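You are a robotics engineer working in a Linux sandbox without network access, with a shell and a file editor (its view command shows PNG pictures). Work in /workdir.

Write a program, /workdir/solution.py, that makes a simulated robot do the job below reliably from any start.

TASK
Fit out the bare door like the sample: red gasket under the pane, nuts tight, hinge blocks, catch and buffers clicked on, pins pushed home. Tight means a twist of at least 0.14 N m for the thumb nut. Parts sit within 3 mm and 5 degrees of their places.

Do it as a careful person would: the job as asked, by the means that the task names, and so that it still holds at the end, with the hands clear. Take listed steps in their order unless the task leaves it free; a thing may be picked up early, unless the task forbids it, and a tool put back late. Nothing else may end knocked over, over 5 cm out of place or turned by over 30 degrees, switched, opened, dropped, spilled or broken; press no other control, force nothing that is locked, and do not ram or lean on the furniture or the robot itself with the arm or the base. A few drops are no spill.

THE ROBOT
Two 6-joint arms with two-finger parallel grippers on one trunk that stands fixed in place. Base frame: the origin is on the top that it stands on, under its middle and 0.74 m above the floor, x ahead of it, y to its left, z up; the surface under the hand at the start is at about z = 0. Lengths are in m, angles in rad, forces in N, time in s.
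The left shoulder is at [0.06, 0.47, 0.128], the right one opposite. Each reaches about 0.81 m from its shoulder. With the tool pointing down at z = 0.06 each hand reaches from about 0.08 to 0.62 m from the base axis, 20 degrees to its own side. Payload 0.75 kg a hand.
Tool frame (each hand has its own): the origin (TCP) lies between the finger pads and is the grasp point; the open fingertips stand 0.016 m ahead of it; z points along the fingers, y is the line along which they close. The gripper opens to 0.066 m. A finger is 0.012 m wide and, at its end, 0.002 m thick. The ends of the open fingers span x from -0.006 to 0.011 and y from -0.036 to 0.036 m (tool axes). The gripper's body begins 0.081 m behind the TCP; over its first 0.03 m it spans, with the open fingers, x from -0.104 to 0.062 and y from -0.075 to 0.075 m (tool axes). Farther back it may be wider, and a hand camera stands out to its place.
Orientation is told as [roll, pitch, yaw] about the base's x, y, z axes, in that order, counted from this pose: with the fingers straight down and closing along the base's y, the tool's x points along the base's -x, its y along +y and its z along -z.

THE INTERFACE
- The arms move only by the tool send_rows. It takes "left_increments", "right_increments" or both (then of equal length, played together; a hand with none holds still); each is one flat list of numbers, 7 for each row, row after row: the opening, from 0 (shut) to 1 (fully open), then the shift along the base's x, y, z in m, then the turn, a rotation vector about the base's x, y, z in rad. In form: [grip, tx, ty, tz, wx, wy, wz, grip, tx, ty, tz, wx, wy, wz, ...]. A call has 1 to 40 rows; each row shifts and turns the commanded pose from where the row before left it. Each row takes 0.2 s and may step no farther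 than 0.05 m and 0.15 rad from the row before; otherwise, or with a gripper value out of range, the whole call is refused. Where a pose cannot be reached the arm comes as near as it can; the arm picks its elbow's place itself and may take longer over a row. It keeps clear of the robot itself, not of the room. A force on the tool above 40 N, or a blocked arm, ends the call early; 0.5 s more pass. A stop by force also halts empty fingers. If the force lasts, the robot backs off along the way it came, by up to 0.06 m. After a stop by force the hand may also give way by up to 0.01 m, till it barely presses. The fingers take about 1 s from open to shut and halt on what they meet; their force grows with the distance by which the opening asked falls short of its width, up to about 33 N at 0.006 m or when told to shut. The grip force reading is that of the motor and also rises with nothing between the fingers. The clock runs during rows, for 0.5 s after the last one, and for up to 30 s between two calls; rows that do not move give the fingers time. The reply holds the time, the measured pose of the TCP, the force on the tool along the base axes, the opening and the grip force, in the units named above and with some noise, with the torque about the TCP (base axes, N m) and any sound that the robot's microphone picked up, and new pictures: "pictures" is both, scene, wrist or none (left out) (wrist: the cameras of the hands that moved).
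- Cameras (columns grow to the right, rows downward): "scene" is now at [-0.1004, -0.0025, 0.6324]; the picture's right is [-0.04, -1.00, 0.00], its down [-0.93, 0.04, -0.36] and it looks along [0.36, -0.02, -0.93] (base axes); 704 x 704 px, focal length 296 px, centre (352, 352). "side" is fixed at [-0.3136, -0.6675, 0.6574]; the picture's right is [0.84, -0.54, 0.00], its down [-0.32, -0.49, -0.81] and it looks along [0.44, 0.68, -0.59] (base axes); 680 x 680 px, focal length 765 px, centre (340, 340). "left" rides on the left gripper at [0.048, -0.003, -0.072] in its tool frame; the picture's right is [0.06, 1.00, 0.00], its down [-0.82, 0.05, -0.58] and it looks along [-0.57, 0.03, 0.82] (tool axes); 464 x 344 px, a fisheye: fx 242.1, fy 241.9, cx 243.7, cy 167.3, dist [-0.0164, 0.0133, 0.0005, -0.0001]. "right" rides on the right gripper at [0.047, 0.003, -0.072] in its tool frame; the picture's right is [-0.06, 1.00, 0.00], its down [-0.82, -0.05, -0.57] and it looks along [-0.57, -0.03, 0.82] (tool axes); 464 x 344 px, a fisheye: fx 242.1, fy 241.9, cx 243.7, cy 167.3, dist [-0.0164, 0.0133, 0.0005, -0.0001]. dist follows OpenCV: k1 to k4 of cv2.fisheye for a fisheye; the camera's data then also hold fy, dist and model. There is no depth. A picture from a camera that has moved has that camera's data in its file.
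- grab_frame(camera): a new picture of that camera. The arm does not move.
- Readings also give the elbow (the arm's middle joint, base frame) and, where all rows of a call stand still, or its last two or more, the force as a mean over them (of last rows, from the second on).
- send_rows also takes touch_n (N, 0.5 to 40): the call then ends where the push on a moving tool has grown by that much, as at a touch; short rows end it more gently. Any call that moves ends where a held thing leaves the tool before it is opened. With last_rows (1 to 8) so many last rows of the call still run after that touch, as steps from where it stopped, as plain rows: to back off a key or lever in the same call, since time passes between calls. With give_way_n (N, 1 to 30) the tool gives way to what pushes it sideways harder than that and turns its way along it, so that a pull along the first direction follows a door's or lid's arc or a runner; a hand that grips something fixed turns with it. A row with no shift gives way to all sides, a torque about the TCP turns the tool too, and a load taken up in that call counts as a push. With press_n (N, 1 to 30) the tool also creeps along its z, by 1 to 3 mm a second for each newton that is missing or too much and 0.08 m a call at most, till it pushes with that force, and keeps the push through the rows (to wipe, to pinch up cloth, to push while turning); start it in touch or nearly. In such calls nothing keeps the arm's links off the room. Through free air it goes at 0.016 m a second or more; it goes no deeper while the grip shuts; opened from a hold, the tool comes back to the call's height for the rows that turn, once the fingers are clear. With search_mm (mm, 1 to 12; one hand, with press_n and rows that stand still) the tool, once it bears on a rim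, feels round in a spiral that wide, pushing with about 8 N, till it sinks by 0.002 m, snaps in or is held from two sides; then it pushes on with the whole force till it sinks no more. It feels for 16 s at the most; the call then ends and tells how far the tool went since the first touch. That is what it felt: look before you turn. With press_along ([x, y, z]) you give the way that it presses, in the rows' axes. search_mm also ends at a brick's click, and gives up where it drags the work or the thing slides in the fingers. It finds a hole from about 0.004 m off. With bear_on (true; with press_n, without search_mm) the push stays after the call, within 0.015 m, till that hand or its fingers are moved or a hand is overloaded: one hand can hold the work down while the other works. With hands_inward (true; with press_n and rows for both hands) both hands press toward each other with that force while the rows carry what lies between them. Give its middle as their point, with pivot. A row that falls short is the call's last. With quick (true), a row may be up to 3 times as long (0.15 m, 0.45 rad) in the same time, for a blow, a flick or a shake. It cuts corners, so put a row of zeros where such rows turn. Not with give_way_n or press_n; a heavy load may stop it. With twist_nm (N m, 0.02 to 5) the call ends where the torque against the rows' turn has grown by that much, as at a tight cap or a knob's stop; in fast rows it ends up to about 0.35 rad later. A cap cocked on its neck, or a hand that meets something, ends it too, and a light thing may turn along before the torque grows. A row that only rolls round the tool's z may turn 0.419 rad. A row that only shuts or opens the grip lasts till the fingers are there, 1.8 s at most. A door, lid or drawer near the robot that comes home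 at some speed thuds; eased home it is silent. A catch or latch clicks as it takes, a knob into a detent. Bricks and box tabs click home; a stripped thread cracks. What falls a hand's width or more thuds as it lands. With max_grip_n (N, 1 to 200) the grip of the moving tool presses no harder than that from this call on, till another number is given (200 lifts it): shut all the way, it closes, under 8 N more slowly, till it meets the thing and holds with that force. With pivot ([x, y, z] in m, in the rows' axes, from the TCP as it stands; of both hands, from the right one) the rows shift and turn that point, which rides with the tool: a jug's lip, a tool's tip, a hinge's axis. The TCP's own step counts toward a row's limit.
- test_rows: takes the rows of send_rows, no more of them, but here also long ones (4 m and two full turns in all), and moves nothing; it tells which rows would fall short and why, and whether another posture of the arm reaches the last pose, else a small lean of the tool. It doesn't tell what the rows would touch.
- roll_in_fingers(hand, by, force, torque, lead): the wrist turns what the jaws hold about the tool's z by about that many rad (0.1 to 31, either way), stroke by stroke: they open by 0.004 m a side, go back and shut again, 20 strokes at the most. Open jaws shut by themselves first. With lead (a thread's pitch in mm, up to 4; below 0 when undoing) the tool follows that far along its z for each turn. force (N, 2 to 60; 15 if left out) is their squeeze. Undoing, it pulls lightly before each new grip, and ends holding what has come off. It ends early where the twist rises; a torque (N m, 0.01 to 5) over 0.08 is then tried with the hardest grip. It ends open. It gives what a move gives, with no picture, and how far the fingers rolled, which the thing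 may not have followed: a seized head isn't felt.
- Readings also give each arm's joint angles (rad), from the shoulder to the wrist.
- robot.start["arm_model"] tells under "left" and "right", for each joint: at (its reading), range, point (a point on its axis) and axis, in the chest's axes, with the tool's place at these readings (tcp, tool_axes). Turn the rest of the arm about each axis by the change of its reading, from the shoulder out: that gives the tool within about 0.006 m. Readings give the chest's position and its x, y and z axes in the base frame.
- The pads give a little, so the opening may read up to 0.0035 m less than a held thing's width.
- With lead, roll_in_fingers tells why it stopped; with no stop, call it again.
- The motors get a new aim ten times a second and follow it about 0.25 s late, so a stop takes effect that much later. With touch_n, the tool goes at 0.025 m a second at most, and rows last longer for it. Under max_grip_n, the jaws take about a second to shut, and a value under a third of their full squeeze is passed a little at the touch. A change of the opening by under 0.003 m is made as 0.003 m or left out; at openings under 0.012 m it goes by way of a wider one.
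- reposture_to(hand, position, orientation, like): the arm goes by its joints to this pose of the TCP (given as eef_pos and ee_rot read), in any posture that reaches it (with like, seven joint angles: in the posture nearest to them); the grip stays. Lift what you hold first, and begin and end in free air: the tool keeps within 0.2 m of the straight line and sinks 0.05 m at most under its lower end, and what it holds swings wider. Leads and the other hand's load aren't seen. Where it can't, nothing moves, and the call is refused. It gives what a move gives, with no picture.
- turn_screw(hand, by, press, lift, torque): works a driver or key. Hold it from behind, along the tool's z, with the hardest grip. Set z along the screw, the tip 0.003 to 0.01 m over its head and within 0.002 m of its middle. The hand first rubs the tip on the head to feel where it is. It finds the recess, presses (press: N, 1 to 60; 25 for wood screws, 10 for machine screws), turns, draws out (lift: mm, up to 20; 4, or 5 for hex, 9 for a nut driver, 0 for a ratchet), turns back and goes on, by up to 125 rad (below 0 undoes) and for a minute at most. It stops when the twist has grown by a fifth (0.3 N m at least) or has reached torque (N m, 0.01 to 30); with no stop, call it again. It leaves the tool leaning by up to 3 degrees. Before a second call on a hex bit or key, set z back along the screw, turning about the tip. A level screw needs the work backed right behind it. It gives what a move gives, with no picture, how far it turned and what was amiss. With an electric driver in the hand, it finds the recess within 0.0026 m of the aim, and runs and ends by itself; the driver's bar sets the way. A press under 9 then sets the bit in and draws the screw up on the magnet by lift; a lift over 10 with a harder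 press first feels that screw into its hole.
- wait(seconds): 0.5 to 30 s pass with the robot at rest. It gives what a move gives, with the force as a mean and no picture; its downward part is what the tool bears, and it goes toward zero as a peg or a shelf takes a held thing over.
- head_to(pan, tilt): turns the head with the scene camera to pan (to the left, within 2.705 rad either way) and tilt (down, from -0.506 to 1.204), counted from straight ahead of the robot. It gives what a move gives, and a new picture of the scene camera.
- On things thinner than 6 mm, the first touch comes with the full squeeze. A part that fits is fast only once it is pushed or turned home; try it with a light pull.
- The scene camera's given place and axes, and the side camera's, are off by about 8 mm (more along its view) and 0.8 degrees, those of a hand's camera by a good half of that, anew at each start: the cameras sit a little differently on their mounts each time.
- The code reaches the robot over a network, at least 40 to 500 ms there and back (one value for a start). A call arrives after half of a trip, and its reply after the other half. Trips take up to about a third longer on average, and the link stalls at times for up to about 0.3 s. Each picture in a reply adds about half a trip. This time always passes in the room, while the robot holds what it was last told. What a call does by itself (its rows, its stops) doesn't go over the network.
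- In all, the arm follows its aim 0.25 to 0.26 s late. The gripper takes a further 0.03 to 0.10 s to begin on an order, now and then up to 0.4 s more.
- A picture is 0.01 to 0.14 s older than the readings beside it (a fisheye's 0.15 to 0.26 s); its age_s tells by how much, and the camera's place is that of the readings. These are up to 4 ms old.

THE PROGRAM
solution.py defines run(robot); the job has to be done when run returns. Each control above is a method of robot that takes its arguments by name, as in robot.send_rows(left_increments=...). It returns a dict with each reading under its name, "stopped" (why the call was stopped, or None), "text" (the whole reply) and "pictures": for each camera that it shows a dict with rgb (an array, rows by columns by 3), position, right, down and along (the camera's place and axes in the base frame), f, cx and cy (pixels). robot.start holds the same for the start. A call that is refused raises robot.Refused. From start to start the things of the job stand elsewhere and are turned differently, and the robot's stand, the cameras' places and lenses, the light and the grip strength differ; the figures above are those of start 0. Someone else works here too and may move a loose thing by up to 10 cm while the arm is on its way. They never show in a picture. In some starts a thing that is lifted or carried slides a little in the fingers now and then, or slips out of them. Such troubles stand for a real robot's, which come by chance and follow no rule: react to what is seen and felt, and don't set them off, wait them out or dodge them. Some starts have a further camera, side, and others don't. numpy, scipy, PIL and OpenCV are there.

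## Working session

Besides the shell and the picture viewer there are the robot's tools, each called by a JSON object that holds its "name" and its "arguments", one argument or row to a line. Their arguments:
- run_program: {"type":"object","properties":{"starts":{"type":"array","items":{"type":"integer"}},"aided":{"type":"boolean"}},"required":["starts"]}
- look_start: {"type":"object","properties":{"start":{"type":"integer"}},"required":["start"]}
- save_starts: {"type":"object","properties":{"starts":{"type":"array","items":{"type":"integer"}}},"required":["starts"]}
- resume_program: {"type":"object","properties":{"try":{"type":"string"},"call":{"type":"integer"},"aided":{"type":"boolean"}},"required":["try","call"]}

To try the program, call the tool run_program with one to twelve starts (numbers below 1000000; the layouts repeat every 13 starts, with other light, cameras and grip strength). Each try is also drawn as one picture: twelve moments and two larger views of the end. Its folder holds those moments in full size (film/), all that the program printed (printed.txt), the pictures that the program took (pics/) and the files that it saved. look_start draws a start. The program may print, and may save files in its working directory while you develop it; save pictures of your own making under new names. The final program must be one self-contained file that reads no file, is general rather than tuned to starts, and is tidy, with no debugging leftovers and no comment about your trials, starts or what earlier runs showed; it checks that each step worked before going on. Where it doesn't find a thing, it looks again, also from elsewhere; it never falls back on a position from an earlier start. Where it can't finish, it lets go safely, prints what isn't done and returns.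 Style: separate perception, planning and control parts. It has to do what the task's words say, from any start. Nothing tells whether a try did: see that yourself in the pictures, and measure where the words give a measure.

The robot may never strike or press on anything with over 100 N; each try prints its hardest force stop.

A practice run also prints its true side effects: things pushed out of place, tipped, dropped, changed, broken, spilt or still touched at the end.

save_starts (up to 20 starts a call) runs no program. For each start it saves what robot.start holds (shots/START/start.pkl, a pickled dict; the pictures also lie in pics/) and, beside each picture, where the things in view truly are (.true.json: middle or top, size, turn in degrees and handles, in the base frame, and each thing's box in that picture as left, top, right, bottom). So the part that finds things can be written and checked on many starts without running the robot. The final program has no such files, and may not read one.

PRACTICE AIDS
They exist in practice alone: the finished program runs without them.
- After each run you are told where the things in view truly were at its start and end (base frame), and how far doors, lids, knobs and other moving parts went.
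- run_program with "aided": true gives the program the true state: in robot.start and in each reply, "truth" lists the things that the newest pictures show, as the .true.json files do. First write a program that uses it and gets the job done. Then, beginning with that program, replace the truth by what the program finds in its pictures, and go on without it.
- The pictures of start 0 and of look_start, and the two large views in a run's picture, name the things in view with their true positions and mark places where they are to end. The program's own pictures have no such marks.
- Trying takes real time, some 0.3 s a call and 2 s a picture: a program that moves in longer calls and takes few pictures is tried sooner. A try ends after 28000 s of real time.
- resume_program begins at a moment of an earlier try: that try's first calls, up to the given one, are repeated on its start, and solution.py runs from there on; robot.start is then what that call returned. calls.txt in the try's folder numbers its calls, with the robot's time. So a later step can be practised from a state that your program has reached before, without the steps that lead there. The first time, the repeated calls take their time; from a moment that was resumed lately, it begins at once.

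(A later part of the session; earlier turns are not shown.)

```bash
cd /workdir && cat src/10_base.py src/35_parts.py
```

```text
"""Fit out the bare housing door like the sample.

Perception  finds the door and the parts in pictures, and learns from the door's rim and from the
            fingers where each hand and its camera truly are.
Planning    chooses the hand, its turn and a free spot to pass a part over.
Control     moves the soft arms to true poses, and picks, places, screws and pushes.

Poses are 4 x 4 matrices. The door's frame has x along the door, y toward its hinges and z up from the bench.
"""
from copy import copy
from dataclasses import dataclass, replace

import cv2
import numpy as np
from scipy.spatial.transform import Rotation

cv2.setNumThreads(1)

SIDES = ("left", "right")
UP = np.array([0.0, 0.0, 1.0])


class Trouble(Exception):
    """A step did not work out."""


# ======================================================================================================
# Geometry
# ======================================================================================================

def turn_matrix(vector):
    return cv2.Rodrigues(np.asarray(vector, float))[0]


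def turn_vector(matrix):
    return Rotation.from_matrix(matrix).as_rotvec()


def frame(place=(0, 0, 0), turn=(0, 0, 0)):
    """A pose from a place and either a rotation vector or a rotation matrix."""
    pose = np.eye(4)
    pose[:3, :3] = turn if np.ndim(turn) == 2 else turn_matrix(turn)
    pose[:3, 3] = place
    return pose


def flat(x, y, z=0.0, yaw=0.0):
    return frame((x, y, z), (0, 0, yaw))


def inverse(pose):
    return frame(-pose[:3, :3].T @ pose[:3, 3], pose[:3, :3].T)


def apply(pose, points):
    return np.asarray(points) @ pose[:3, :3].T + pose[:3, 3]


def raised(pose, height):
    return frame((0, 0, height)) @ pose


def nudged(pose, twist):
    """The pose shifted and turned about its own origin, along the outer axes."""
    return frame(pose[:3, 3] + twist[:3], turn_matrix(twist[3:]) @ pose[:3, :3])


def gap(start, goal):
    """The twist that nudges start to goal."""
    return np.r_[goal[:3, 3] - start[:3, 3], turn_vector(goal[:3, :3] @ start[:3, :3].T)]


def yaw_of(pose):
    return np.arctan2(pose[1, 0], pose[0, 0])


def wrap(angle, period=2 * np.pi):
    return (angle + period / 2) % period - period / 2


def length(vector):
    return np.linalg.norm(vector, axis=-1)


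def unit(vectors):
    return vectors / (length(vectors)[..., None] + 1e-12)


def slopes(function, at, step=1e-6):
    """A function's value and its Jacobian."""
    value = function(at)
    return value, np.stack([(function(at + step * e) - value) / step for e in np.eye(len(at))], 1)


FINGERS_DOWN = frame(turn=np.diag([-1.0, 1.0, -1.0]))


def hand_pose(x, y, z, yaw):
    """Fingers straight down; the camera looks along the heading yaw."""
    return flat(x, y, z, yaw) @ FINGERS_DOWN


class Chain:
    """The joints of one arm, as its motors read them."""

    MOVING = [0, 1, 3, 4, 5, 6]

    def __init__(self, start, side):
        model, chest = start["arm_model"][side], np.array(start["chest position"])
        self.zero = np.array(model["at"])[self.MOVING]
        self.limits = np.array(model["range"])[self.MOVING].T + [[0.03], [-0.03]]
        self.points = np.array(model["point"])[self.MOVING] + chest
        self.axes = unit(np.array(model["axis"])[self.MOVING])
        axes = Rotation.from_matrix(np.array(model["tool_axes"]).T).as_matrix()
        self.tool = frame(np.array(model["tcp"]) + chest, axes)
        self.shoulder = self.points[1]

    def walk(self, joints):
        """The tool's pose and its Jacobian."""
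        turn, shift, points, axes = np.eye(3), np.zeros(3), [], []
        for point, axis, angle in zip(self.points, self.axes, joints - self.zero):
            points.append(turn @ point + shift)
            axes.append(turn @ axis)
            turn = turn @ turn_matrix(axis * angle)
            shift = points[-1] - turn @ point
        pose = frame(shift, turn) @ self.tool
        return pose, np.vstack([np.cross(axes, pose[:3, 3] - np.array(points)).T, np.array(axes).T])

    def pose(self, joints):
        return self.walk(joints)[0]

    def solve(self, goal, joints):
        """The joints, near the given ones, that bring the tool to the goal or close to it."""
        joints = np.array(joints, float)
        for _ in range(40):
            pose, jacobian = self.walk(joints)
            error = gap(pose, goal)
            if np.abs(error).max() < 1e-6:
                break
            step = np.linalg.solve(jacobian.T @ jacobian + 1e-6 * np.eye(6), jacobian.T @ error)
            joints += step / max(1.0, np.abs(step).max() / 0.4)
            joints[2] = max(joints[2], 0.3)
        return joints


# ======================================================================================================
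# What the things look like
# ======================================================================================================

DOOR_HALF = np.array([0.125, 0.07])
WINDOW_HALF = np.array([0.05, 0.02])
FLOOR_Z, RIM_Z, STUD_Z = 0.002, 0.0145, 0.032
TIP = 0.016                 # the fingertips stand this far ahead of the TCP
FULL_OPENING = 0.066

# Straight edges of a finger's outline in the tool frame, y from its inner face: tip, back and ridge.
FINGER_EDGES = 1e-3 * np.array([[[6.0, -0.3, 19.6], [-3.0, 0.13, 13.3]],
                                [[-3.0, 0.33, 11.4], [-21.6, 5.52, -38.9]],
                                [[8.7, 2.97, 13.2], [15.9, 18.9, -23.2]]])


@dataclass(frozen=True)
class Kind:
    """A kind of part. Its frame lies in the middle of its foot, with x along its length."""
    name: str
    paint: str
    size: tuple
    tips: float             # how far above its foot the fingertips stand when they hold it
    rest: float = 0.0       # the height of its foot on its wooden rack, if it has one
    round: bool = False
    layers: tuple = ((1, 0), (1, 1))    # the scale and the relative height of the sections that show

    @property
    def bodies(self):
        """The corners of the convex bodies that make up its outline."""
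        half, height = np.array(self.size[:2]) / 2, self.size[2]
        angles = np.linspace(0, 2 * np.pi, 32, endpoint=False)
        circle = np.c_[np.cos(angles), np.sin(angles)]
        if self is PIN:
            return [np.vstack([np.c_[np.full(32, x), circle * radius + [0, half[1]]] for x in ends])
                    for radius, ends in ((half[1], (-PIN_HEAD / 2, PIN_HEAD / 2)), (0.0028, (PIN_HEAD / 2, PIN_TIP)))]
        ring = (circle if self.round else np.array([[1, 1], [-1, 1], [-1, -1], [1, -1]])) * half
        return [np.vstack([np.c_[ring * scale, np.full(len(ring), share * height)] for scale, share in self.layers])]

    def lying_on(self, ground):
        """Its height and tilt on a ground of this paint."""
        if ground == "wood":
            return frame((0, 0, self.rest))
        return frame((0, 0, GROUNDS[ground]), (0, PIN_DROOP * (self is PIN), 0))


GROUNDS = {"mat": 0.0, "steel": FLOOR_Z, "green": 0.012}    # heights of the bench, the door's floor and its pane
PIN_HEAD, PIN_TIP = 0.012, 0.044    # a pin's frame lies under the middle of its head, x toward its tip
PIN_DROOP = 0.08                    # the tilt of a pin that lies on a flat ground

GASKET = Kind("gasket", "red", (0.116, 0.052, 0.004), 0.0, rest=0.016)
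PANE = Kind("pane", "green", (0.116, 0.052, 0.006), 0.001, rest=0.016)
BAR = Kind("glazing bar", "blue", (0.104, 0.020, 0.008), 0.002)
NUT = Kind("thumb nut", "brass", (0.020, 0.020, 0.014), 0.004, round=True, layers=((1, 0.95), (1, 1)))
BLOCK = Kind("hinge block", "black", (0.024, 0.018, 0.033), 0.016)
CATCH = Kind("catch", "white", (0.036, 0.014, 0.018), 0.006)
BUFFER = Kind("buffer", "black", (0.015, 0.015, 0.018), 0.007, round=True, layers=((1, 0), (1, 0.8), (0.8, 1)))
PIN = Kind("hinge pin", "chrome", (0.050, 0.012, 0.012), 0.002, rest=0.014)
KINDS = (GASKET, PANE, BAR, NUT, BLOCK, CATCH, BUFFER, PIN)


@dataclass(eq=False)
class Part:
    """A loose part, and the paint of the ground that it lies on."""
    kind: Kind
    pose: np.ndarray
    ground: str
    propped: bool = False   # it rests on other things, at the height and tilt of its pose


# ======================================================================================================
# Perception: the loose parts and the bench
# ======================================================================================================

def footprints(view, kind, centre, half, cell, height):
    """Outlines on the bench, in m, of the spots above which a thing of this paint and height may stand."""
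    grid = bench_grid(centre, half, cell)
    image = view.paint(kind.paint) * view.clear
    levels = {PIN: (0.5,), NUT: (0.9,)}.get(kind, (0.1, 0.5, 0.9))
    cover = 1.0
    for level in levels:
        pixels = view.project(grid + UP * (height + level * kind.size[2]))
        cover = np.minimum(cover, view.sample(image, pixels) * view.shows(pixels, 0))
    mask = (cover > 0.4).astype(np.uint8)
    bridge = max(1, int((0.006 if kind in (GASKET, PANE) else 0.002) / cell / 2)) * 2 + 1
    mask = cv2.morphologyEx(mask, cv2.MORPH_CLOSE, np.ones((bridge, bridge), np.uint8))
    contours, nesting = cv2.findContours(mask, cv2.RETR_CCOMP, cv2.CHAIN_APPROX_NONE)
    return [grid[contour[:, 0, 1], contour[:, 0, 0], :2] for number, contour in enumerate(contours)
            if len(contour) > 8 and nesting[0, number, 3] < 0]


def head_first(middle, outline):
    """The frame of a pin, from the pose of its middle and its outline."""
    local = apply(inverse(middle), np.c_[outline, np.zeros(len(outline))])
    ends = [np.ptp(local[sign * local[:, 0] > 0.008, 1]) for sign in (-1, 1)]
    return middle @ flat(0, 0, 0, 0 if ends[0] > ends[1] else np.pi) @ flat((PIN_HEAD - PIN.size[0]) / 2, 0)


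def ground_round(view, kind, pose, grounds):
    """The paint that surrounds a part in the picture, or None if it is none of the grounds."""
    hull = view.outline(kind, pose)
    ring = np.vstack([np.linspace(a, b, 2 + int(length(b - a)))[1:] for a, b in zip(hull, np.roll(hull, -1, 0))])
    ring = ring + 5 * unit(ring - hull.mean(0))
    clear = view.sample(view.clear, ring) * view.shows(ring, 0)
    shares = [np.sum(view.sample(view.paint(ground), ring) * clear) / (clear.sum() + 1) for ground in grounds]
    return grounds[np.argmax(shares)] if max(shares) > 0.35 and sum(shares) > 0.55 else None


def spot_parts(view, kind, centre, half, grounds=("mat",)):
    """The parts of a kind that a picture shows within a rectangle, roughly placed, the best match first."""
    grounds = [ground for ground in grounds + ("wood",) * bool(kind.rest) if ground != kind.paint]
    blur = length(view.pose[:3, 3] - np.r_[centre, 0]) / view.focal[0]
    cell, found = float(np.clip(blur / 2, 0.0005, 0.001)), []
    glare = 1.6 * blur * (kind.paint in ("white", "chrome"))
    for ground in grounds:
        lie = kind.lying_on(ground)
        for outline in footprints(view, kind, centre, np.array(half) + kind.size[0] / 2, cell, lie[2, 3]):
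            middle, sides, angle = cv2.minAreaRect((1e3 * outline).astype(np.float32))
            size = np.array(kind.size[:2])
            misfit = length((np.sort(sides)[::-1] / 1e3 + cell - glare - size) / (0.0012 + blur + 0.04 * size))
            if misfit < 2.2:
                pose = flat(*np.array(middle) / 1e3, 0, np.radians(angle) + np.pi / 2 * (sides[1] > sides[0]))
                pose = (head_first(pose, outline) if kind is PIN else pose) @ lie
                if ground_round(view, kind, pose, grounds) == ground:
                    found.append((misfit, Part(kind, pose, ground)))
    return [part for _, part in sorted(found, key=lambda entry: entry[0])]


def fit_pose(view, kind, pose, spread, reaches=(5, 3, 2)):
    """How a part truly lies, as a twist along its own axes from the pose where it is thought to be."""
    def camera_of(twist):
        return inverse(pose @ nudged(np.eye(4), twist)) @ view.pose

    edges = part_edges(kind, camera_of(np.zeros(6))[:3, 3])
    spread = np.r_[spread[:5], 1e-4 if kind.round else spread[5]]
    beyond = "colour" if kind is CATCH else None    # its dark magnet strips are no edges
    return fit_edges(view, edges, camera_of, np.zeros(6), np.diag(spread ** 2), kind.paint, beyond, reaches,
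                     0.12 * len(edges[0]))


def pin_shortfall(view, home):
    """How far a pin stands short of its home pose, judged by its tip against the bench."""
    points = apply(home, [(PIN_TIP, y, PIN.size[2] / 2 + 0.002) for y in (-0.0005, 0, 0.0005)])
    pixels = view.project(points)
    rates = (view.project(points + 1e-3 * home[:3, 0]) - pixels) / 1e-3
    found, seen = view.trace(pixels, unit(rates), 10, "chrome")
    return np.median((np.sum((pixels - found) * rates, 1) / length(rates) ** 2)[seen]) if seen.any() else np.inf


def on_door(door, points, margin=0.0):
    return np.all(np.abs(apply(inverse(door), points)[..., :2]) < DOOR_HALF + margin, axis=-1)


class Bench:
    """What the head's camera shows: the loose parts and the stand of the sample."""

    CENTRE, HALF = (0.19, 0.0), (0.29, 0.48)

    def __init__(self, picture, door):
        view = View(picture)
        self.camera = self.true_camera(view, door)
        self.parts = []
        self.update(picture, door)
        view.pose = self.camera
        self.stand = self.find_stand(view, door)

    @staticmethod
    def true_camera(view, door):
        """The camera's pose, corrected by the door's rim."""
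        seen = search_door(view, door[:2, 3], (0.04, 0.04), yaw_of(door) + np.radians(np.arange(-4, 5)))[0]
        rough = frame((door - seen)[:3, 3]) @ view.pose
        fit = fit_edges(view, door_edges(window=False), lambda twist: inverse(door) @ nudged(rough, twist), np.zeros(6),
                        np.diag([0.008, 0.008, 0.02, 0.015, 0.015, 0.03]) ** 2, "steel", "mat", (5, 3, 2), 100)
        return nudged(rough, fit.values) if fit else rough

    def patches(self, view, paint, height):
        """The points on the bench, patch by patch, above which a paint shows at some height."""
        grid = bench_grid(self.CENTRE, self.HALF, 0.002)
        mask = (view.sample(view.paint(paint), view.project(grid + UP * height)) > 0.5).astype(np.uint8)
        count, labels = cv2.connectedComponents(cv2.morphologyEx(mask, cv2.MORPH_OPEN, np.ones((3, 3), np.uint8)))
        return [grid[labels == label] for label in range(1, count)]

    def find_stand(self, view, door):
        """The front edge (x) and the two sides (y) of the white stand behind the door."""
        points = np.vstack([patch for patch in self.patches(view, "white", RIM_Z) if len(patch) > 1500])
        behind = (points[:, 0] > door[0, 3] + 0.05) & (np.abs(points[:, 1] - door[1, 3]) < 0.3)
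        points = points[behind & ~on_door(door, points, 0.008)]
        if len(points) < 500:
            return door[0, 3] + 0.13, door[1, 3] - 0.2, door[1, 3] + 0.2
        front = np.percentile(points[:, 0], 1)
        return front, *np.percentile(points[points[:, 0] < front + 0.04, 1], (1, 99))

    def update(self, picture, door):
        """List the parts beside the door. Pins are too thin to be made out from here, but their cradle is not."""
        view = View(picture)
        view.pose = self.camera
        parts = [part for kind in KINDS if kind is not PIN for part in spot_parts(view, kind, self.CENTRE, self.HALF)]
        for patch in self.patches(view, "wood", 0.004):
            if all(65 < side < 125 for side in cv2.minAreaRect((1e3 * patch[:, :2]).astype(np.float32))[1]):
                parts += [Part(PIN, frame(patch.mean(0)) @ PIN.lying_on("wood"), "wood") for _ in range(2)]
        self.parts = [part for part in parts if not on_door(door, part.pose[:3, 3])]

    def forget(self, part):
        """Strike the listed part that is likeliest to be this one."""
        near = [other for other in self.parts
                if other.kind is part.kind and length((other.pose - part.pose)[:2, 3]) < 0.12]
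        if near and part.ground in ("mat", "wood"):
            self.parts.remove(min(near, key=lambda other: length((other.pose - part.pose)[:2, 3])))
```

```bash
cd /workdir && cat src/40_plan.py src/70_job.py
```

```text
# ======================================================================================================
# Planning
# ======================================================================================================

@dataclass(frozen=True, eq=False)
class Seat:
    """Where a part belongs, in the door's frame."""
    kind: Kind
    place: tuple
    entry: float = 0.0          # how far short of its place the part first meets its guides
    yaws: tuple = (0, np.pi)    # the turns at which it may be brought in, the better ones first

    def pose(self, yaw=None):
        return flat(*self.place, self.yaws[0] if yaw is None else yaw)

    def __str__(self):
        return f"{self.kind.name} at ({1e3 * self.place[0]:.0f}, {1e3 * self.place[1]:.0f}) mm on the door"


ACROSS = (np.pi / 2, -np.pi / 2)
SLANTED = (np.pi / 4, -np.pi / 4, 3 * np.pi / 4, -3 * np.pi / 4)
ANY = tuple(np.radians(np.arange(0, 360, 30)))

SEATS = (Seat(GASKET, (0, 0, 0.002), 0.008), Seat(PANE, (0, 0, 0.006), 0.005),
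         *(Seat(BAR, (0, v, 0.012), 0.020) for v in (0.031, -0.031)),
         *(Seat(NUT, (u, v, 0.020), 0.012, ANY) for u in (0.036, -0.036) for v in (0.031, -0.031)),
         *(Seat(BLOCK, (u, 0.052, 0.002), 0.007) for u in (-0.098, 0.098)),
         Seat(CATCH, (0, -0.057, 0.002), 0.007),
         *(Seat(BUFFER, (u, v, 0.002), 0.009, yaws + SLANTED)
           for u in (0.104, -0.104) for v, yaws in ((0, (0, np.pi)), (-0.052, ACROSS))),
         *(Seat(PIN, (u, 0.052, 0.020), PIN_TIP - PIN_HEAD / 2, (yaw,)) for u, yaw in ((-0.08, np.pi), (0.08, 0))))

REACH = 0.565               # from the shoulder to the wrist, seen from above
WRIST = 0.2                 # from the wrist to the TCP
CARRY_Z = 0.085             # the TCP's height on its way
FINGERTIPS = np.array([0.003, 0, TIP])

# Points on the widest parts of the hand, in the tool frame: its rail, its bracket and its camera.
HULL = 1e-3 * np.array([[x, y, -81] for x in (-30, 16, 62) for y in (-75, -38, 0, 38, 75)]
                       + [[x, y, z] for x, z in ((-104, -81), (-67, -81), (75, -60)) for y in (-20, 20)])
OPEN_TIPS = FINGERTIPS + [[0, -0.036, 0], [0, 0.036, 0]]


@dataclass(frozen=True)
class Grasp:
    """A way to hold a part: turned about the upright, and leaning about the line along which the fingers close."""
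    kind: Kind
    turn: float = 0.0
    lean: float = 0.0
    skew: float = 0.0   # a further turn of the hand, which the part follows as the fingers shut

    @property
    def crosswise(self):
        """Whether the fingers hold other sides than those that stay free on the door."""
        return not self.kind.round and abs(np.sin(self.turn)) > 0.5

    @property
    def width(self):
        if self.kind is PIN:
            return 0.006
        return self.kind.size[0 if (self.kind is CATCH) != self.crosswise else 1]

    @property
    def opening(self):
        return min(self.width + 0.014 + 0.016 * abs(self.skew), FULL_OPENING)

    @property
    def final(self):
        """Whether the part can go to its seat in this grasp."""
        return not self.crosswise and (not self.lean or self.kind in (GASKET, PANE, BAR))

    @property
    def tool(self):
        """The tool's pose in the part's frame. A pin is held by its shaft, its tip under the camera."""
        along, yaw = {PIN: (0.015, np.pi), CATCH: (0, np.pi / 2)}.get(self.kind, (0, 0))
        pads = flat(along, 0, self.kind.tips + 0.005 * abs(self.lean), yaw + self.turn + self.skew)
        return pads @ frame(turn=(0, self.lean, 0)) @ FINGERS_DOWN @ frame(-FINGERTIPS * [self.kind is not NUT, 1, 1])


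def grasps_of(kind):
    turns = ANY if kind.round else (0,) if kind is PIN else (0, np.pi) + ACROSS * (kind in (BLOCK, CATCH))
    grasps = [Grasp(kind, turn, lean) for turn in turns for lean in (0, 0.3, -0.3, 0.55, -0.55)]
    narrow = [grasp for grasp in grasps if kind is CATCH and grasp.crosswise and grasp.lean]
    return grasps + [replace(grasp, skew=skew) for grasp in narrow for skew in (0.4, -0.4)]


def hover(pose, height=CARRY_Z):
    """The pose drawn back along the fingers to a height."""
    return pose @ frame((0, 0, (height - pose[2, 3]) / pose[2, 2]))


def reaches(arm, pose):
    """Whether the pose lies within the arm's length and the turn of its wrist."""
    return (length(apply(pose, (0, 0, -WRIST))[:2] - arm.chain.shoulder[:2]) < REACH
            and abs(arm.joints_for(pose)[5]) < 2.85)


def stand_clearance(stand, pose):
    """How far the hand keeps from the sloping stand and the sample on it."""
    front, right, left = stand
    x, y, z = apply(pose, np.vstack([HULL, OPEN_TIPS])).T
    return np.max([(z - 0.075 - 1.19 * (x - front)) / 1.55, front - 0.02 - x, right - y, y - left], axis=0).min()


def awkwardness(arm, stand, pose):
    """The cost of a pose: near the stand, the mast or the arm's own foot, or with far to turn. Infinite if barred."""
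    room = stand_clearance(stand, pose)
    if room < 0.004 or not reaches(arm, pose):
        return np.inf
    hull = apply(pose, HULL)[:, :2]
    rooms = np.array([room, length(hull).min() - 0.02, length(hull - arm.chain.shoulder[:2]).min() - 0.06])
    return 60 * np.maximum(0.025 - rooms, 0).sum() + 0.15 * abs(arm.joints_for(pose)[5] - arm.joints[5])


def crowding(view, part, grasp):
    """The share of the ground under the open fingers that other things take up in a picture."""
    steps = np.linspace(0, 0.02, 9)
    spots = np.array([(x, sign * (grasp.opening / 2 - 0.003 + step), TIP)
                      for step in steps for x in (-0.007, -0.002, 0.003, 0.008, 0.013) for sign in (-1, 1)])
    spots = apply(part.pose @ grasp.tool, spots) * [1, 1, 0] + UP * (part.pose[2, 3] + 0.003)
    pixels = view.project(spots)
    free = np.maximum(view.sample(view.paint(part.ground), pixels), view.sample(view.paint("mat"), pixels))
    known = view.sample(view.without(part.kind, part.pose).clear, pixels) * view.shows(pixels)
    return np.average((1 - free) * known, weights=np.repeat(np.linspace(3, 0.5, len(steps)), 10))


def plan_route(arm, stand, goal, opening, height=CARRY_Z):
    """Poses that lead over the things on the bench to above the goal; None if the arm cannot get down to it."""
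    here = arm.pose
    lift = [arm.lifted(height)] if here[2, 3] < height - 0.01 else []
    open_spot = np.array([0.2, np.sign(arm.chain.shoulder[1]) * 0.22, 0.14])
    detour = [arm.lifted(0.12), arm.swung(here, open_spot), arm.swung(goal, open_spot), hover(goal, 0.12)]
    margin = [goal] + [frame((x, y, -0.01)) @ goal for x, y in 0.004 * np.array([(1, 1), (-1, 1), (-1, -1), (1, -1)])]
    if length((hover(goal) - hover(here))[:2, 3]) < 0.01 and length(gap(here, goal)[3:]) < 0.1:
        lift = []
    for route in (lift + [hover(goal, height)], detour + [hover(goal, height)]):
        path = arm.path(route, 0.04, 0.3)
        if (min(stand_clearance(stand, arm.chain.pose(joints)) for joints in path[len(path) // 4:]) > 0
                and arm.can_follow(route + margin, opening)):
            return route
    return None


def best_of(arm, stand, options, opening, height=CARRY_Z):
    """The cheapest of (choice, tool pose, extra cost) that the arm gets to, and the route; None if there is none."""
    costs = [awkwardness(arm, stand, pose) + extra for _, pose, extra in options]
    for index in np.argsort(costs)[:40]:
        choice, pose, _ = options[index]
        route = np.isfinite(costs[index]) and plan_route(arm, stand, pose, opening(choice), height)
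        if route:
            return choice, route
    return None


def plan_grasp(arm, stand, part, view=None, height=CARRY_Z):
    def cost(grasp):
        crowd = crowding(view, part, grasp) if view else 0
        return 3 * (not grasp.final) + 4 * abs(grasp.lean) + abs(grasp.skew) + 15 * crowd

    options = [(grasp, part.pose @ grasp.tool, cost(grasp)) for grasp in grasps_of(part.kind)]
    return best_of(arm, stand, options, lambda grasp: grasp.opening, height)


def plan_seating(arm, stand, door, seat, held):
    """The turn at which a part that lies so in the hand is brought to its seat, and the route there."""
    options = [(yaw, door @ seat.pose(yaw) @ inverse(held), 1.5 * (seat.kind is BUFFER and yaw in SLANTED))
               for yaw in seat.yaws]
    if seat.kind is PIN:    # the hand goes as far as the block
        options = [(yaw, door @ seat.pose(yaw) @ flat(-0.014 * bool(seat.entry), 0) @ inverse(held),
                    abs(wrap(yaw, np.pi))) for yaw in seat.yaws]
    return best_of(arm, stand, options, lambda _: Grasp(seat.kind).opening)


def plan_stroke(arm, stand):
    """The least and the greatest roll of the wrist at which the hand, where it is, keeps clear of things."""
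    def free(roll):
        poses = [arm.pose @ flat(0, 0, 0, angle) for angle in np.linspace(0, roll - arm.roll, 12)]
        return min(stand_clearance(stand, pose) for pose in poses) > 0.004 and arm.can_roll(roll - arm.roll)

    return [next((roll for roll in np.linspace(end, arm.roll, 5)[:-1] if free(roll)), arm.roll) for end in (-2.85, 2.85)]


def passing_seat(kind, door, giver, taker):
    """A spot between the glazing bars where one hand can lay a part for another."""
    def stretch(u):
        return max(length(apply(door, (u, 0, 0))[:2] - arm.chain.shoulder[:2]) for arm in (giver, taker))

    middle = min(np.linspace(-1, 1, 9) * {PIN: 0.008, BLOCK: 0.014}.get(kind, 0.03), key=stretch)
    place, yaws = (middle, 0, GROUNDS["green"]), (0, np.pi) if kind is CATCH else ACROSS
    if kind is PIN:     # it can be taken one way round only
        yaws = [yaw for yaw in (0, np.pi, 0.25, -0.25, np.pi + 0.25, np.pi - 0.25)
                if all(reaches(taker, door @ flat(*place, yaw + off) @ Grasp(PIN).tool) for off in (-0.2, 0.2))]
    return Seat(kind, place, 0, tuple(yaws))


def plan_view(arm, stand, place):
    """The route to a pose from which the hand's camera overlooks a place on the bench."""
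    offset = place[:2] - arm.chain.shoulder[:2]
    spot = arm.chain.shoulder[:2] + unit(offset) * np.clip(length(offset), 0.2, 0.5)
    poses = [hand_pose(*unit(spot) * max(length(spot), 0.15), 0.16, yaw) for yaw in ANY]
    options = [(pose, pose, 60 * max(apply(inverse(pose), place)[0], 0)) for pose in poses]     # it sees little behind
    plan = best_of(arm, stand, options, lambda _: FULL_OPENING, 0.16)
    return plan and plan[1]


def plan_pin_view(arm, stand, door, seat):
    """The route to a pose from which a pin's tip is seen to stand out beyond the door's rim."""
    options = []
    for yaw in seat.yaws[0] + np.array([np.pi / 2, 0, -np.pi / 2]):
        camera = np.array([np.sign(seat.place[0]) * 0.055, seat.place[1] - 0.02 * np.sin(yaw), 0.075])
        pose = door @ hand_pose(*camera, yaw) @ frame((-0.048, 0, 0))
        options.append((pose, pose, 0))
    return best_of(arm, stand, options, lambda _: FULL_OPENING)


def plan_hold(arm, stand, spot, other):
    """A pose, leaning away from the other hand's pose, at which the shut fingers press on a spot; and the route."""
    away = unit((spot - other[:3, 3]) * [1, 1, 0])
    options = []
    for lean in (0.5, 0.65):
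        for yaw in ANY:
            pose = frame(spot, lean * np.cross(UP, away)) @ hand_pose(0, 0, 0, yaw) @ frame(-FINGERTIPS)
            hull = apply(pose, HULL)
            apart = length(hull[:, None] - apply(other, HULL)).min()
            options.append((pose, pose, 100 * max(0.06 - apart, 0) + 200 * max(0.05 - hull[:, 2].min(), 0) + lean))
    return best_of(arm, stand, options, lambda _: 0, 0.11)


# ======================================================================================================
# The job
# ======================================================================================================

class Job:
    """Goes through the seats in their order, and tries again where a step fails."""

    TRIES = 10
    SKILLS = {GASKET: Laying, PANE: Laying, BAR: Laying, NUT: Screwing,
              BLOCK: Clicking, CATCH: Clicking, BUFFER: Clicking, PIN: Pinning}

    def __init__(self, rig):
        self.rig, self.calibration = rig, rig.calibration
        self.lookout = Lookout(rig)
        self.handler = Handler(rig, self.lookout)
        self.wanted = None  # the loose part that is to be taken next, about where it lies
        self.misses = []    # the poses at which parts were looked for in vain

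    def nearest_arm(self, place):
        return min(self.rig.arms, key=lambda arm: length(place[:2] - arm.chain.shoulder[:2]))

    def holder(self):
        return next((arm for arm in self.rig.arms if arm.grasp), None)

    def effort(self, arm, part):
        return min(awkwardness(arm, self.handler.stand, part.pose @ grasp.tool) for grasp in grasps_of(part.kind))

    def taker(self, part):
        """The nearer arm, unless only the other one gets at the part."""
        arm = self.nearest_arm(part.pose[:3, 3])
        other = self.rig.other(arm)
        return other if np.isinf(self.effort(arm, part)) and np.isfinite(self.effort(other, part)) else arm

    def choose(self, kind):
        """The loose part of a kind that is easiest to get at."""
        def missed(part):
            return sum(length((part.pose - pose)[:2, 3]) < 0.03 for pose in self.misses)

        for again in (False, True):
            if again:
                self.lookout.survey()
            parts = [part for part in self.lookout.bench.parts if part.kind is kind and missed(part) < 2]
            if parts:
                return min(parts, key=lambda part: self.effort(self.taker(part), part) + 5 * missed(part))
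        return self.lookout.search(kind)

    def fetch(self, seat):
        """Get a part into a hand that can bring it to the seat. Gives that arm."""
        arm = self.holder()
        if not arm:
            self.wanted = self.wanted or self.choose(seat.kind)
            arm = self.taker(self.wanted)
        for _ in range(4):
            if not arm.grasp:
                self.handler.take(arm, self.wanted)
            self.wanted = None
            if arm.grasp.final and plan_seating(arm, self.handler.stand, self.calibration.door, seat, arm.held):
                return arm
            if self.SKILLS[seat.kind] is Laying:
                break
            taker = self.nearest_arm(apply(self.calibration.door, seat.place))
            self.wanted, arm = self.handler.pass_on(arm, taker), taker
        raise Trouble("no hand can bring it there")

    def regroup(self):
        """After a failed step: free and lift the hands, and see what they still hold."""
        for arm in self.rig.arms:
            here = arm.pose
            if not arm.grasp and arm.opening == 0 and arm.width > 0.003:
                arm.grip(arm.width + 0.01)
            if not arm.grasp and here[2, 3] < CARRY_Z:
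                arm.move(raised(here, 0.02), arm.lifted(0.11), step=0.015)
        arm = self.holder()
        if arm:
            self.wanted = None
            self.handler.check_hold(arm, arm.look(raised(arm.pose, 0.01), arm.lifted(0.1), step=0.015))

    def fit(self, seat):
        skill, arm = self.SKILLS[seat.kind](self.rig, self.lookout), None
        self.wanted, self.misses = None, []
        for attempt in range(self.TRIES):
            try:
                if attempt:
                    self.regroup()
                if not arm:
                    if self.holder() and attempt % 3 == 2:
                        self.wanted = self.handler.put_back(self.holder())
                    holder = self.fetch(seat)
                    skill.put(holder, seat)
                    arm = holder
                skill.finish(arm, seat)
                self.rig.done.append(seat)
                return
            except Trouble as trouble:
                note('TROUBLE', trouble)  #DEV
                print(f"The {seat}: {trouble}.")
                if isinstance(trouble, Lost):
                    self.misses += [self.wanted.pose] if self.wanted and not trouble.part else []
                    arm, self.wanted = None, trouble.part
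                    if not trouble.part:
                        self.lookout.bench.parts = []
        raise Trouble(f"the {seat} could not be fitted")

    def work(self):
        try:
            for seat in SEATS:
                if seat not in self.rig.done:  #DEV
                    self.fit(seat)  #DEV
                continue  #DEV
                self.fit(seat)
        finally:
            if self.holder():
                self.handler.put_back(self.holder())


def run(robot):
    rig = Rig(robot)
    robot.rig = rig  #DEV
    for step in (lambda: Job(rig).work(), *(arm.park for arm in rig.arms)):
        try:
            step()
        except Trouble as trouble:
            print(f"Stopped: {trouble}.")
    missing = [str(seat) for seat in SEATS if seat not in rig.done]
    print("Not done: " + "; ".join(missing) if missing else "The door is fitted out.")
```

```bash
cd /workdir && cat src/50_control.py src/60_skills.py
```

```text
# ======================================================================================================
# Control: the arms
# ======================================================================================================

class Arm:
    """Brings one hand to true poses: it takes up the joints' play and corrects by the readings."""

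    PLAY = 1e-3 * np.array([4.2, 11.7, 7.5, 1.5, 1.5, 5.4])
    SAG = 1e-3 * np.array([0, -14, -12, 0, 0, 0])
    FINE = [1, 3, 4, 5]     # the joints that make small moves well; the others move in jerks
    STILL = np.zeros(6)

    def __init__(self, rig, side):
        self.rig, self.side, self.calibration = rig, side, rig.calibration
        self.chain = rig.calibration.chains[side]
        self.joints, self.slack, self.lag, self.opening = None, np.zeros(6), np.zeros(6), FULL_OPENING
        self.grasp = self.held = None   # how it holds a part, and that part's pose in the tool frame
        self.origin = None              # that part as it lay before
        self.overhang = 0.0             # how much farther the fingertips reach than they seem to
        self.axis = -UP                 # the tool's z as commanded; only turns about it leave the other joints still
        self.mirror = np.sign(self.chain.axes[5] @ self.chain.tool[:3, 2])
        self.read(rig.robot.start)

    def read(self, reply):
        near = np.array(reply[self.side + "_joint angles"])[Chain.MOVING]
        joints = self.chain.solve(read_pose(reply, self.side), near)
        if self.joints is not None and np.abs(joints - self.joints).max() > 0.002:
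            self.calibration.travelled(self.side, joints - self.joints)
        self.joints, self.width = joints, reply[self.side + "_grip_width"]
        self.force = np.array(reply[self.side + "_contact_force"])
        self.torque = np.array(reply[self.side + "_ft_torque"])

    @property
    def pose(self):
        return self.calibration.tool(self.side, self.joints)

    @property
    def roll(self):
        """The last joint's angle, counted the way in which a nut is tightened."""
        return self.mirror * self.joints[5]

    def heading(self, place):
        offset = place - self.chain.shoulder
        return np.arctan2(offset[1], offset[0])

    def swung(self, pose, place):
        """The pose taken to another place without a roll of the wrist."""
        return frame(place, turn_matrix(UP * wrap(self.heading(place) - self.heading(pose[:3, 3]))) @ pose[:3, :3])

    def joints_for(self, goal):
        heading = self.heading(goal[:3, 3])
        near = [self.mirror * heading, 0.2, 1.5, 0, 1.4, self.mirror * wrap(heading - yaw_of(goal @ FINGERS_DOWN))]
        return self.calibration.joints_for(self.side, goal, np.array(near))

    def between(self, first, last, step, turn_step=0.12):
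        """Joint readings, without the first, along a straight line that bends only to go round the shoulder."""
        poses = [self.chain.pose(joints) for joints in (first, last)]
        x, y, z = np.transpose([pose[:3, 3] - self.chain.shoulder for pose in poses])
        radii, headings, change = np.hypot(x, y), np.arctan2(y, x), last - first
        turn = abs(change[0] - change[5]) + abs(change[3]) + abs(change[1] + change[2] + change[4])
        count = int(np.ceil(max(length(gap(*poses)[:3]) / step, turn / min(turn_step, 8 * step), 1)))
        path = []
        for share in np.arange(1, count) / count:
            shares, sweep = np.array([1 - share, share]), np.ptp(headings) / np.pi
            chord = np.sinc(sweep) / np.sum(shares * np.sinc(shares * sweep) / radii)
            radius, heading = np.clip(chord, min(*radii, 0.22), max(radii)), shares @ headings
            place = self.chain.shoulder + [radius * np.cos(heading), radius * np.sin(heading), shares @ z]
            joints = first + share * change
            path.append(self.chain.solve(frame(place, self.chain.pose(joints)[:3, :3]), joints))
        return path + [last]

    def path(self, goals, step, turn_step=0.12):
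        path = [self.joints]
        for goal in goals:
            path += self.between(path[-1], self.joints_for(goal), step, turn_step)
        return path[1:]

    def rows_along(self, path):
        """The rows that lead the joints along the path, and the slack that each leaves in them."""
        joints, slack = self.joints, self.slack
        pose, rows, slacks = self.chain.pose(joints + slack + self.SAG), [], []
        for target in path:
            slack = np.clip(slack + self.PLAY * (target - joints) / 4e-4, -self.PLAY, self.PLAY)
            joints, command = target, self.chain.pose(target + slack + self.SAG)
            twist = gap(pose, command)
            pieces = int(max(length(twist[:3]) / 0.049, length(twist[3:]) / 0.148)) + 1
            rows += [twist / pieces] * pieces
            slacks += [slack] * pieces
            pose = command
        return rows, slacks

    def increments(self, rows, opening):
        share = np.clip(opening / FULL_OPENING, 0, 1)
        return {self.side + "_increments": [float(value) for row in rows for value in (share, *row)]}

    def can_play(self, rows, opening):
        """Whether the arm gets through these rows without meeting its limits or the robot."""
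        try:
            return "fall short" not in self.rig.robot.test_rows(**self.increments(rows, opening))["text"]
        except self.rig.robot.Refused:
            return False

    def can_follow(self, goals, opening):
        for step in (0.04, 0.06, 0.1, 0.2):
            path = self.path(goals, step, 8 * step)
            if len(path) <= 40:
                break
        poses = [self.chain.pose(joints) for joints in [self.joints] + path]
        return self.can_play([gap(a, b) for a, b in zip(poses, poses[1:])], opening)

    def lifted(self, height):
        """The hand's pose at no less than a height: drawn back along its fingers or, for lack of room, straight up."""
        here = self.pose
        if here[2, 3] >= height:
            return here
        poses = [hover(here, height), raised(here, height - here[2, 3])]
        if length(here[:2, 2]) < 0.1:
            return poses[0]
        return next((pose for pose in poses if self.can_follow([pose], self.opening)), here)

    def can_roll(self, angle):
        return self.can_play(self.roll_rows(angle, 0.4), self.opening)

    def send(self, rows, **options):
        reply = self.rig.call("send_rows", **self.increments(rows, self.opening), **options)
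        if not reply["stopped"]:
            for row in rows:
                self.axis = turn_matrix(row[3:]) @ self.axis
        elif "twist_nm" not in options:
            self.axis = self.chain.pose(self.joints + self.SAG)[:3, 2]
        return reply

    def follow(self, path, still=0, pictures=None):
        path = np.clip(path, *self.chain.limits)
        rows, slacks = self.rows_along(path)
        rows = rows + [self.STILL] * still
        for first in range(0, len(rows), 40):
            last = first + 40 >= len(rows)
            reply = self.send(rows[first:first + 40], **({"pictures": pictures} if pictures and last else {}))
            self.slack = slacks[:first + 40][-1]
            if reply["stopped"]:
                raise Trouble(f"the {self.side} hand was stopped: {reply['stopped']}")
        self.lag = path[-1] - self.joints
        if length(gap(self.chain.pose(self.joints), self.chain.pose(path[-1]))[:3]) > 0.03:
            raise Trouble(f"the {self.side} hand falls short")
        return reply

    def move(self, *goals, step=0.035, **options):
        return self.follow(self.path(goals, step), **options)

    def miss(self, goal, point=(0, 0, TIP)):
        """How far a point of the tool is from where the goal has it, and the turn that is missing."""
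        return np.r_[apply(goal, point) - apply(self.pose, point), gap(self.pose, goal)[3:]]

    def fine_turns(self, shift, yaw, point):
        """The turns of the fine joints that shift a point of the tool and turn it about the upright; the lean caused."""
        pose, jacobian = self.chain.walk(self.joints)
        rates = np.vstack([jacobian[:3] + np.cross(jacobian[3:].T, pose[:3, :3] @ point).T, jacobian[5]])
        change = np.zeros(6)
        change[self.FINE] = np.linalg.solve(rates[:, self.FINE], np.r_[shift, yaw])
        return change, jacobian[3:5] @ change

    def aim(self, goal, point, back):
        """Stand off the goal by a small shift, so that the fine joints alone can bring the point there."""
        for _ in range(3):
            off = self.joints_for(goal) + self.fine_turns(back, 0, point)[0]
            self.follow(self.between(self.joints, off, 0.01), still=1)
            miss = self.miss(goal, point)
            lean = miss[3:5] - self.fine_turns(miss[:3], miss[5], point)[1]
            if length(lean) < 0.012 and length(miss[:3] + back) < 0.6 * length(back):
                return

    def steer(self, point, *goals):
        """Bring a point of the tool through nearby goals with the fine joints alone."""
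        path = [self.joints]
        for goal in goals:
            miss = self.miss(goal, point)
            joints = self.joints + self.fine_turns(miss[:3], miss[5], point)[0]
            count = int(np.abs(joints - path[-1])[[1, 4]].max() / 0.009) + 1
            path += list(np.linspace(path[-1], joints, count + 1)[1:])
        return self.follow(path[1:], still=1)

    def sink(self, point, goal):
        """Lower a point of the tool in gentle dips till it is below the goal. False if it is held up on the way."""
        radius = length(self.pose[:2, 3] - self.chain.shoulder[:2])
        dip = np.clip(0.0035 * (radius / 0.35) ** 2, 0.003, 0.007)
        heights, excess = [-self.miss(goal, point)[2]], 0.0
        while heights[-1] > 0:
            self.steer(point, raised(goal, heights[-1] - dip))
            heights.append(-self.miss(goal, point)[2])
            share = (heights[-2] - heights[-1]) / dip
            excess = excess + self.lag * np.eye(6)[1] if share < 0.7 else 0.0
            note('    dip %.1f: %.2f' % (dip * 1e3, share), self.miss(goal, point)[:3] * -1e3, 'F', self.force)  #DEV
            if share < 0.35 and len(heights) > 2:
                break
        self.slack = self.slack + excess
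        return heights[-1] <= 0

    def ease_off(self):
        """Take back what the hand presses with after sink."""
        self.follow([self.joints])

    def touch(self, goal):
        """Set the shut fingers down on what lies at the goal."""
        self.aim(goal, FINGERTIPS, 0.005 * UP)
        return not self.sink(FINGERTIPS, raised(goal, -0.005))

    def roll_rows(self, angle, step):
        count = int(abs(angle) / step) + 1
        return [np.r_[0, 0, 0, self.axis * angle / count]] * count

    def roll_to(self, roll, step=0.41, still=0, **options):
        """Turn the last joint alone."""
        angle = roll - self.roll
        self.slack = np.r_[self.slack[:5], self.mirror * np.sign(angle) * self.PLAY[5]]
        return self.send(self.roll_rows(angle, step) + [self.STILL] * still, **options)

    def find_axis(self, roll):
        """Roll by about half a turn in free air, and learn the commanded axis from how the wrist sways."""
        joints, angle = self.joints, roll - self.roll
        self.roll_to(roll, still=1)
        across = np.linalg.svd(self.axis[None])[2][1:].T
        rates = np.linalg.inv(self.chain.walk(joints)[1])[3:5, 3:]
        sway = rates @ np.cross(self.axis, ((turn_matrix(self.axis * angle) - np.eye(3)) @ across).T).T
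        error = across @ np.linalg.solve(sway, (self.joints - joints)[3:5])
        note('  axis error', error * 1e3, 'sway', (self.joints - joints) * 1e3)  #DEV
        self.axis = unit(self.axis + turn_matrix(self.axis * angle) @ error)

    def press(self, force, along=-UP, rows=8, **options):
        """Creep along a direction until the hand pushes with this force."""
        return self.send([self.STILL] * rows, press_n=force, press_along=[float(x) for x in along], **options)

    def grip(self, opening):
        self.opening = opening
        return self.send([self.STILL])

    def view(self, reply=None):
        """What the hand's camera shows, in a reply or now."""
        reply = reply or self.rig.robot.grab_frame(camera=self.side)
        view = View(reply["pictures"][self.side])
        view.pose = self.calibration.camera(self.side, self.joints)
        view.clear = finger_cover(view, self.calibration.mount(self.side), self.width)
        return view

    def look(self, *goals, **options):
        return self.view(self.move(*goals, still=2, pictures="wrist", **options))

    @property
    def parking(self):
        side = np.sign(self.chain.shoulder[1])
        return hand_pose(0.30, 0.62 * side, 0.2, 0.5 * side)

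    def park(self):
        """Lift the hand and take it out of the way of the other hand and of the head's camera."""
        here, side = self.pose, np.sign(self.chain.shoulder[1])
        if length(gap(here, self.parking)[:3]) > 0.05:
            beside = [self.swung(here, np.array([0.2, 0.24 * side, 0.18]))] if here[1, 3] * side < 0.2 else []
            self.move(self.lifted(0.11), *beside, self.parking, step=0.045)


class Rig:
    """The robot, with all that is known of where its hands and the door are."""

    def __init__(self, robot):
        self.robot = robot
        self.calibration = Calibration(robot.start)
        self.arms = [Arm(self, side) for side in ("right", "left")]
        self.sounds, self.done = [], []

    def other(self, arm):
        return self.arms[1 - self.arms.index(arm)]

    def heard(self, sound):
        return any(sound in str(sounds) for sounds in self.sounds)

    def call(self, control, **arguments):
        try:
            reply = getattr(self.robot, control)(**arguments)
        except self.robot.Refused as refusal:
            raise Trouble(f"a move was refused: {refusal}") from refusal
        for arm in self.arms:
            arm.read(reply)
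        if reply.get("heard"):
            self.sounds.append(reply["heard"])
        return reply


# ======================================================================================================
# Control: looking about
# ======================================================================================================

class Lookout:
    """Takes the cameras to where they see the door and the parts."""

    # Places (ahead, to the arm's side, up) and turns from which a hand learns where it truly is.
    TOUR = ((0, 0.05, 0.10, -1.4), (-0.02, 0.03, 0.11, -2.8), (0, 0.07, 0.08, 1.3), (0.03, 0.09, 0.07, 0),
            (-0.02, 0.04, 0.07, -0.7))
    # Places on each side of the bench over which a lost part is looked for.
    SWEEP = ((0.06, 0.1), (0.02, 0.26), (0.18, 0.22), (0.32, 0.2), (0.26, 0.38))

    def __init__(self, rig):
        self.rig, self.calibration = rig, rig.calibration
        for arm in rig.arms:
            arm.park()
        picture = self.scene()
        self.door_from_scene(View(picture))
        for arm in rig.arms:
            self.tour(arm)
        self.bench = Bench(picture, self.calibration.door)

    def scene(self):
        return self.rig.robot.grab_frame(camera="scene")["pictures"]["scene"]

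    def door_from_scene(self, view):
        door, score = search_door(view, (0.2, 0), (0.2, 0.25), np.radians(np.arange(-180, 0, 3)))
        note('scene door', score, door[:2, 3] * 1e3, np.degrees(yaw_of(door)))  #DEV
        self.calibration.assume(self.calibration.DOOR, door, 0.01, 0.06)

    def over_door(self, arm, ahead, aside, height, yaw):
        side, shoulder = np.sign(arm.chain.shoulder[1]), arm.chain.shoulder[:2]
        offset = self.calibration.door[:2, 3] + [ahead, side * aside] - shoulder
        return hand_pose(*(shoulder + unit(offset) * min(length(offset), 0.53)), height, side * yaw)

    def tour(self, arm):
        view = arm.look(self.over_door(arm, 0, 0.04, 0.15, 0))
        self.calibration.learn_fingers(view, arm.side, arm.width)
        view.pose = self.calibration.camera(arm.side, arm.joints)
        if not self.search_door(arm, view):
            self.find_door(arm)
        for place in self.TOUR:
            goal = self.over_door(arm, *place)
            if arm.can_follow([goal], arm.opening):
                self.see_door(arm, arm.look(goal), (16, 8, 4, 3))
        self.feel_floor(arm)
        arm.park()

    def feel_floor(self, arm):
        """Touch the door's floor, to learn how far the fingertips truly reach."""
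        def goal():
            spot = min(apply(self.calibration.door, [(u, 0.02, FLOOR_Z) for u in (-0.08, 0.08)]),
                       key=lambda place: length(place - arm.chain.shoulder))
            return hand_pose(*spot, arm.heading(spot)) @ frame(-FINGERTIPS)

        arm.opening = 0.04
        if arm.can_follow([hover(goal()), goal()], 0) and self.see_door(arm, arm.look(hover(goal()), raised(goal(), 0.03))):
            arm.grip(0)
            if arm.touch(raised(goal(), 0.002)):
                arm.overhang = -arm.miss(goal())[2]
            note('OVERHANG', arm.side, '%.1f' % (arm.overhang * 1e3))  #DEV
            arm.move(raised(goal(), 0.025), step=0.01)

    def see_door(self, arm, view, reaches=(8, 4, 3)):
        """Sharpen the door's pose from a hand's picture. False if the door is not where it was."""
        before = inverse(self.calibration.door) @ arm.pose  #DEV
        open_view = view.without(arm.grasp.kind, arm.pose @ arm.held) if arm.grasp else view
        fit = self.calibration.learn_door(open_view, arm.side, arm.joints, reaches)
        note('  door', 'ok' if fit else 'REJECTED', fs(self.calibration.last), gap(before, inverse(self.calibration.door) @ arm.pose) * 1e3)  #DEV
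        view.pose = self.calibration.camera(arm.side, arm.joints)
        return fit is not None

    def look_at_door(self, arm, *goals, **options):
        """Move, and take a picture by which the door, that may have been pushed a little, is placed anew."""
        view = arm.look(*goals, **options)
        self.calibration.doubt(self.calibration.DOOR, 0.002, 0.015)
        if self.see_door(arm, view, (16, 8, 4, 3)):
            return view
        self.calibration.doubt(self.calibration.DOOR, 0.01, 0.06)
        if self.search_door(arm, view):
            return view
        self.find_door(arm)
        view = arm.look(hover(goals[-1], 0.11), goals[-1])
        self.see_door(arm, view)
        return view

    def search_door(self, arm, view):
        door = self.calibration.door
        seen, score = search_door(view, door[:2, 3], (0.06, 0.06), yaw_of(door) + np.radians(np.arange(-16, 17, 2)))
        note('  search door %.2f' % score, gap(door, seen) * 1e3)  #DEV
        if score < 0.15:
            return False
        self.calibration.learn_roughly(arm.side, arm.joints, seen)
        view.pose = self.calibration.camera(arm.side, arm.joints)
        return self.see_door(arm, view, (16, 8, 4, 3))

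    def find_door(self, arm):
        """Look for the door anew from above; if need be, with the head's camera first."""
        self.rig.other(arm).park()
        for attempt, yaw in enumerate((0, -0.8, 0.5)):
            if attempt:
                arm.park()
                self.door_from_scene(View(self.scene()))
            self.calibration.doubt(self.calibration.DOOR, 0.02, 0.12)
            if self.search_door(arm, arm.look(arm.lifted(0.1), self.over_door(arm, 0, 0.04, 0.15, yaw))):
                return
        raise Trouble("the door is not to be found")

    def survey(self):
        for arm in self.rig.arms:
            arm.park()
        self.bench.update(self.scene(), self.calibration.door)

    def locate(self, arm, view, part):
        """The part where a hand's picture truly shows it near its supposed pose, or None."""
        kind, calibration = part.kind, self.calibration
        calibration.assume(calibration.PART, part.pose, 0.004, 1e-4 if kind.round else 0.1)
        lie = inverse(calibration.place(calibration.PART)) @ part.pose
        fit = calibration.learn_part(view, arm.side, arm.joints, kind, lie)
        pose = calibration.place(calibration.PART) @ lie
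        note('  locate', kind.name, part.ground, fs(fit), gap(part.pose, pose) * 1e3)  #DEV
        view.pose = calibration.camera(arm.side, arm.joints)
        return replace(part, pose=pose) if fit and fit.share > 0.5 else None

    def spot(self, arm, view, kind, near):
        """The loose part of a kind that a hand's picture shows closest to a place, or None."""
        door = self.calibration.door
        grounds = ("mat", "steel", "green") if on_door(door, near, 0.1) else ("mat",)
        parts = spot_parts(view, kind, near[:2], (0.12, 0.12), grounds)
        for part in sorted(parts, key=lambda part: length((part.pose[:3, 3] - near)[:2])):
            place = part.pose[:3, 3]
            seated = any(seat.kind.paint == kind.paint and length((apply(door, seat.place) - place)[:2]) < 0.018
                         for seat in self.rig.done)
            if not seated and on_door(door, place) == (part.ground in ("steel", "green")):
                part = self.locate(arm, view, part)
                if part:
                    return part
        return None

    def recognise(self, arm, view, part):
        """The part as a hand's picture shows it, where it is thought to lie or near by; or None."""
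        if part.propped or part.ground == "green":
            return self.locate(arm, view, part) or self.spot(arm, view, part.kind, part.pose[:3, 3])
        return self.spot(arm, view, part.kind, part.pose[:3, 3]) or self.locate(arm, view, part)

    def look_for(self, arm, kind, place):
        """Look down on a place from higher up. Gives the picture and the part in it, or None for either."""
        arm.opening = FULL_OPENING
        route = plan_view(arm, self.bench.stand, place)
        view = route and arm.look(*route)
        return view, view and self.spot(arm, view, kind, place)

    def search(self, kind):
        """Go over the door and the bench with the hands' cameras until a loose part of a kind shows."""
        door = self.calibration.door
        ends = sorted(apply(door, [(u, 0, 0) for u in (-0.07, 0.07)]), key=lambda place: place[1])
        for arm, end in zip(self.rig.arms, ends):
            self.rig.other(arm).park()
            side = np.sign(arm.chain.shoulder[1])
            for place in [end] + [np.array([x, side * y, 0]) for x, y in self.SWEEP]:
                part = self.look_for(arm, kind, place)[1]
                if part:
                    return part
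        raise Trouble(f"no loose {kind.name} is to be found")
```

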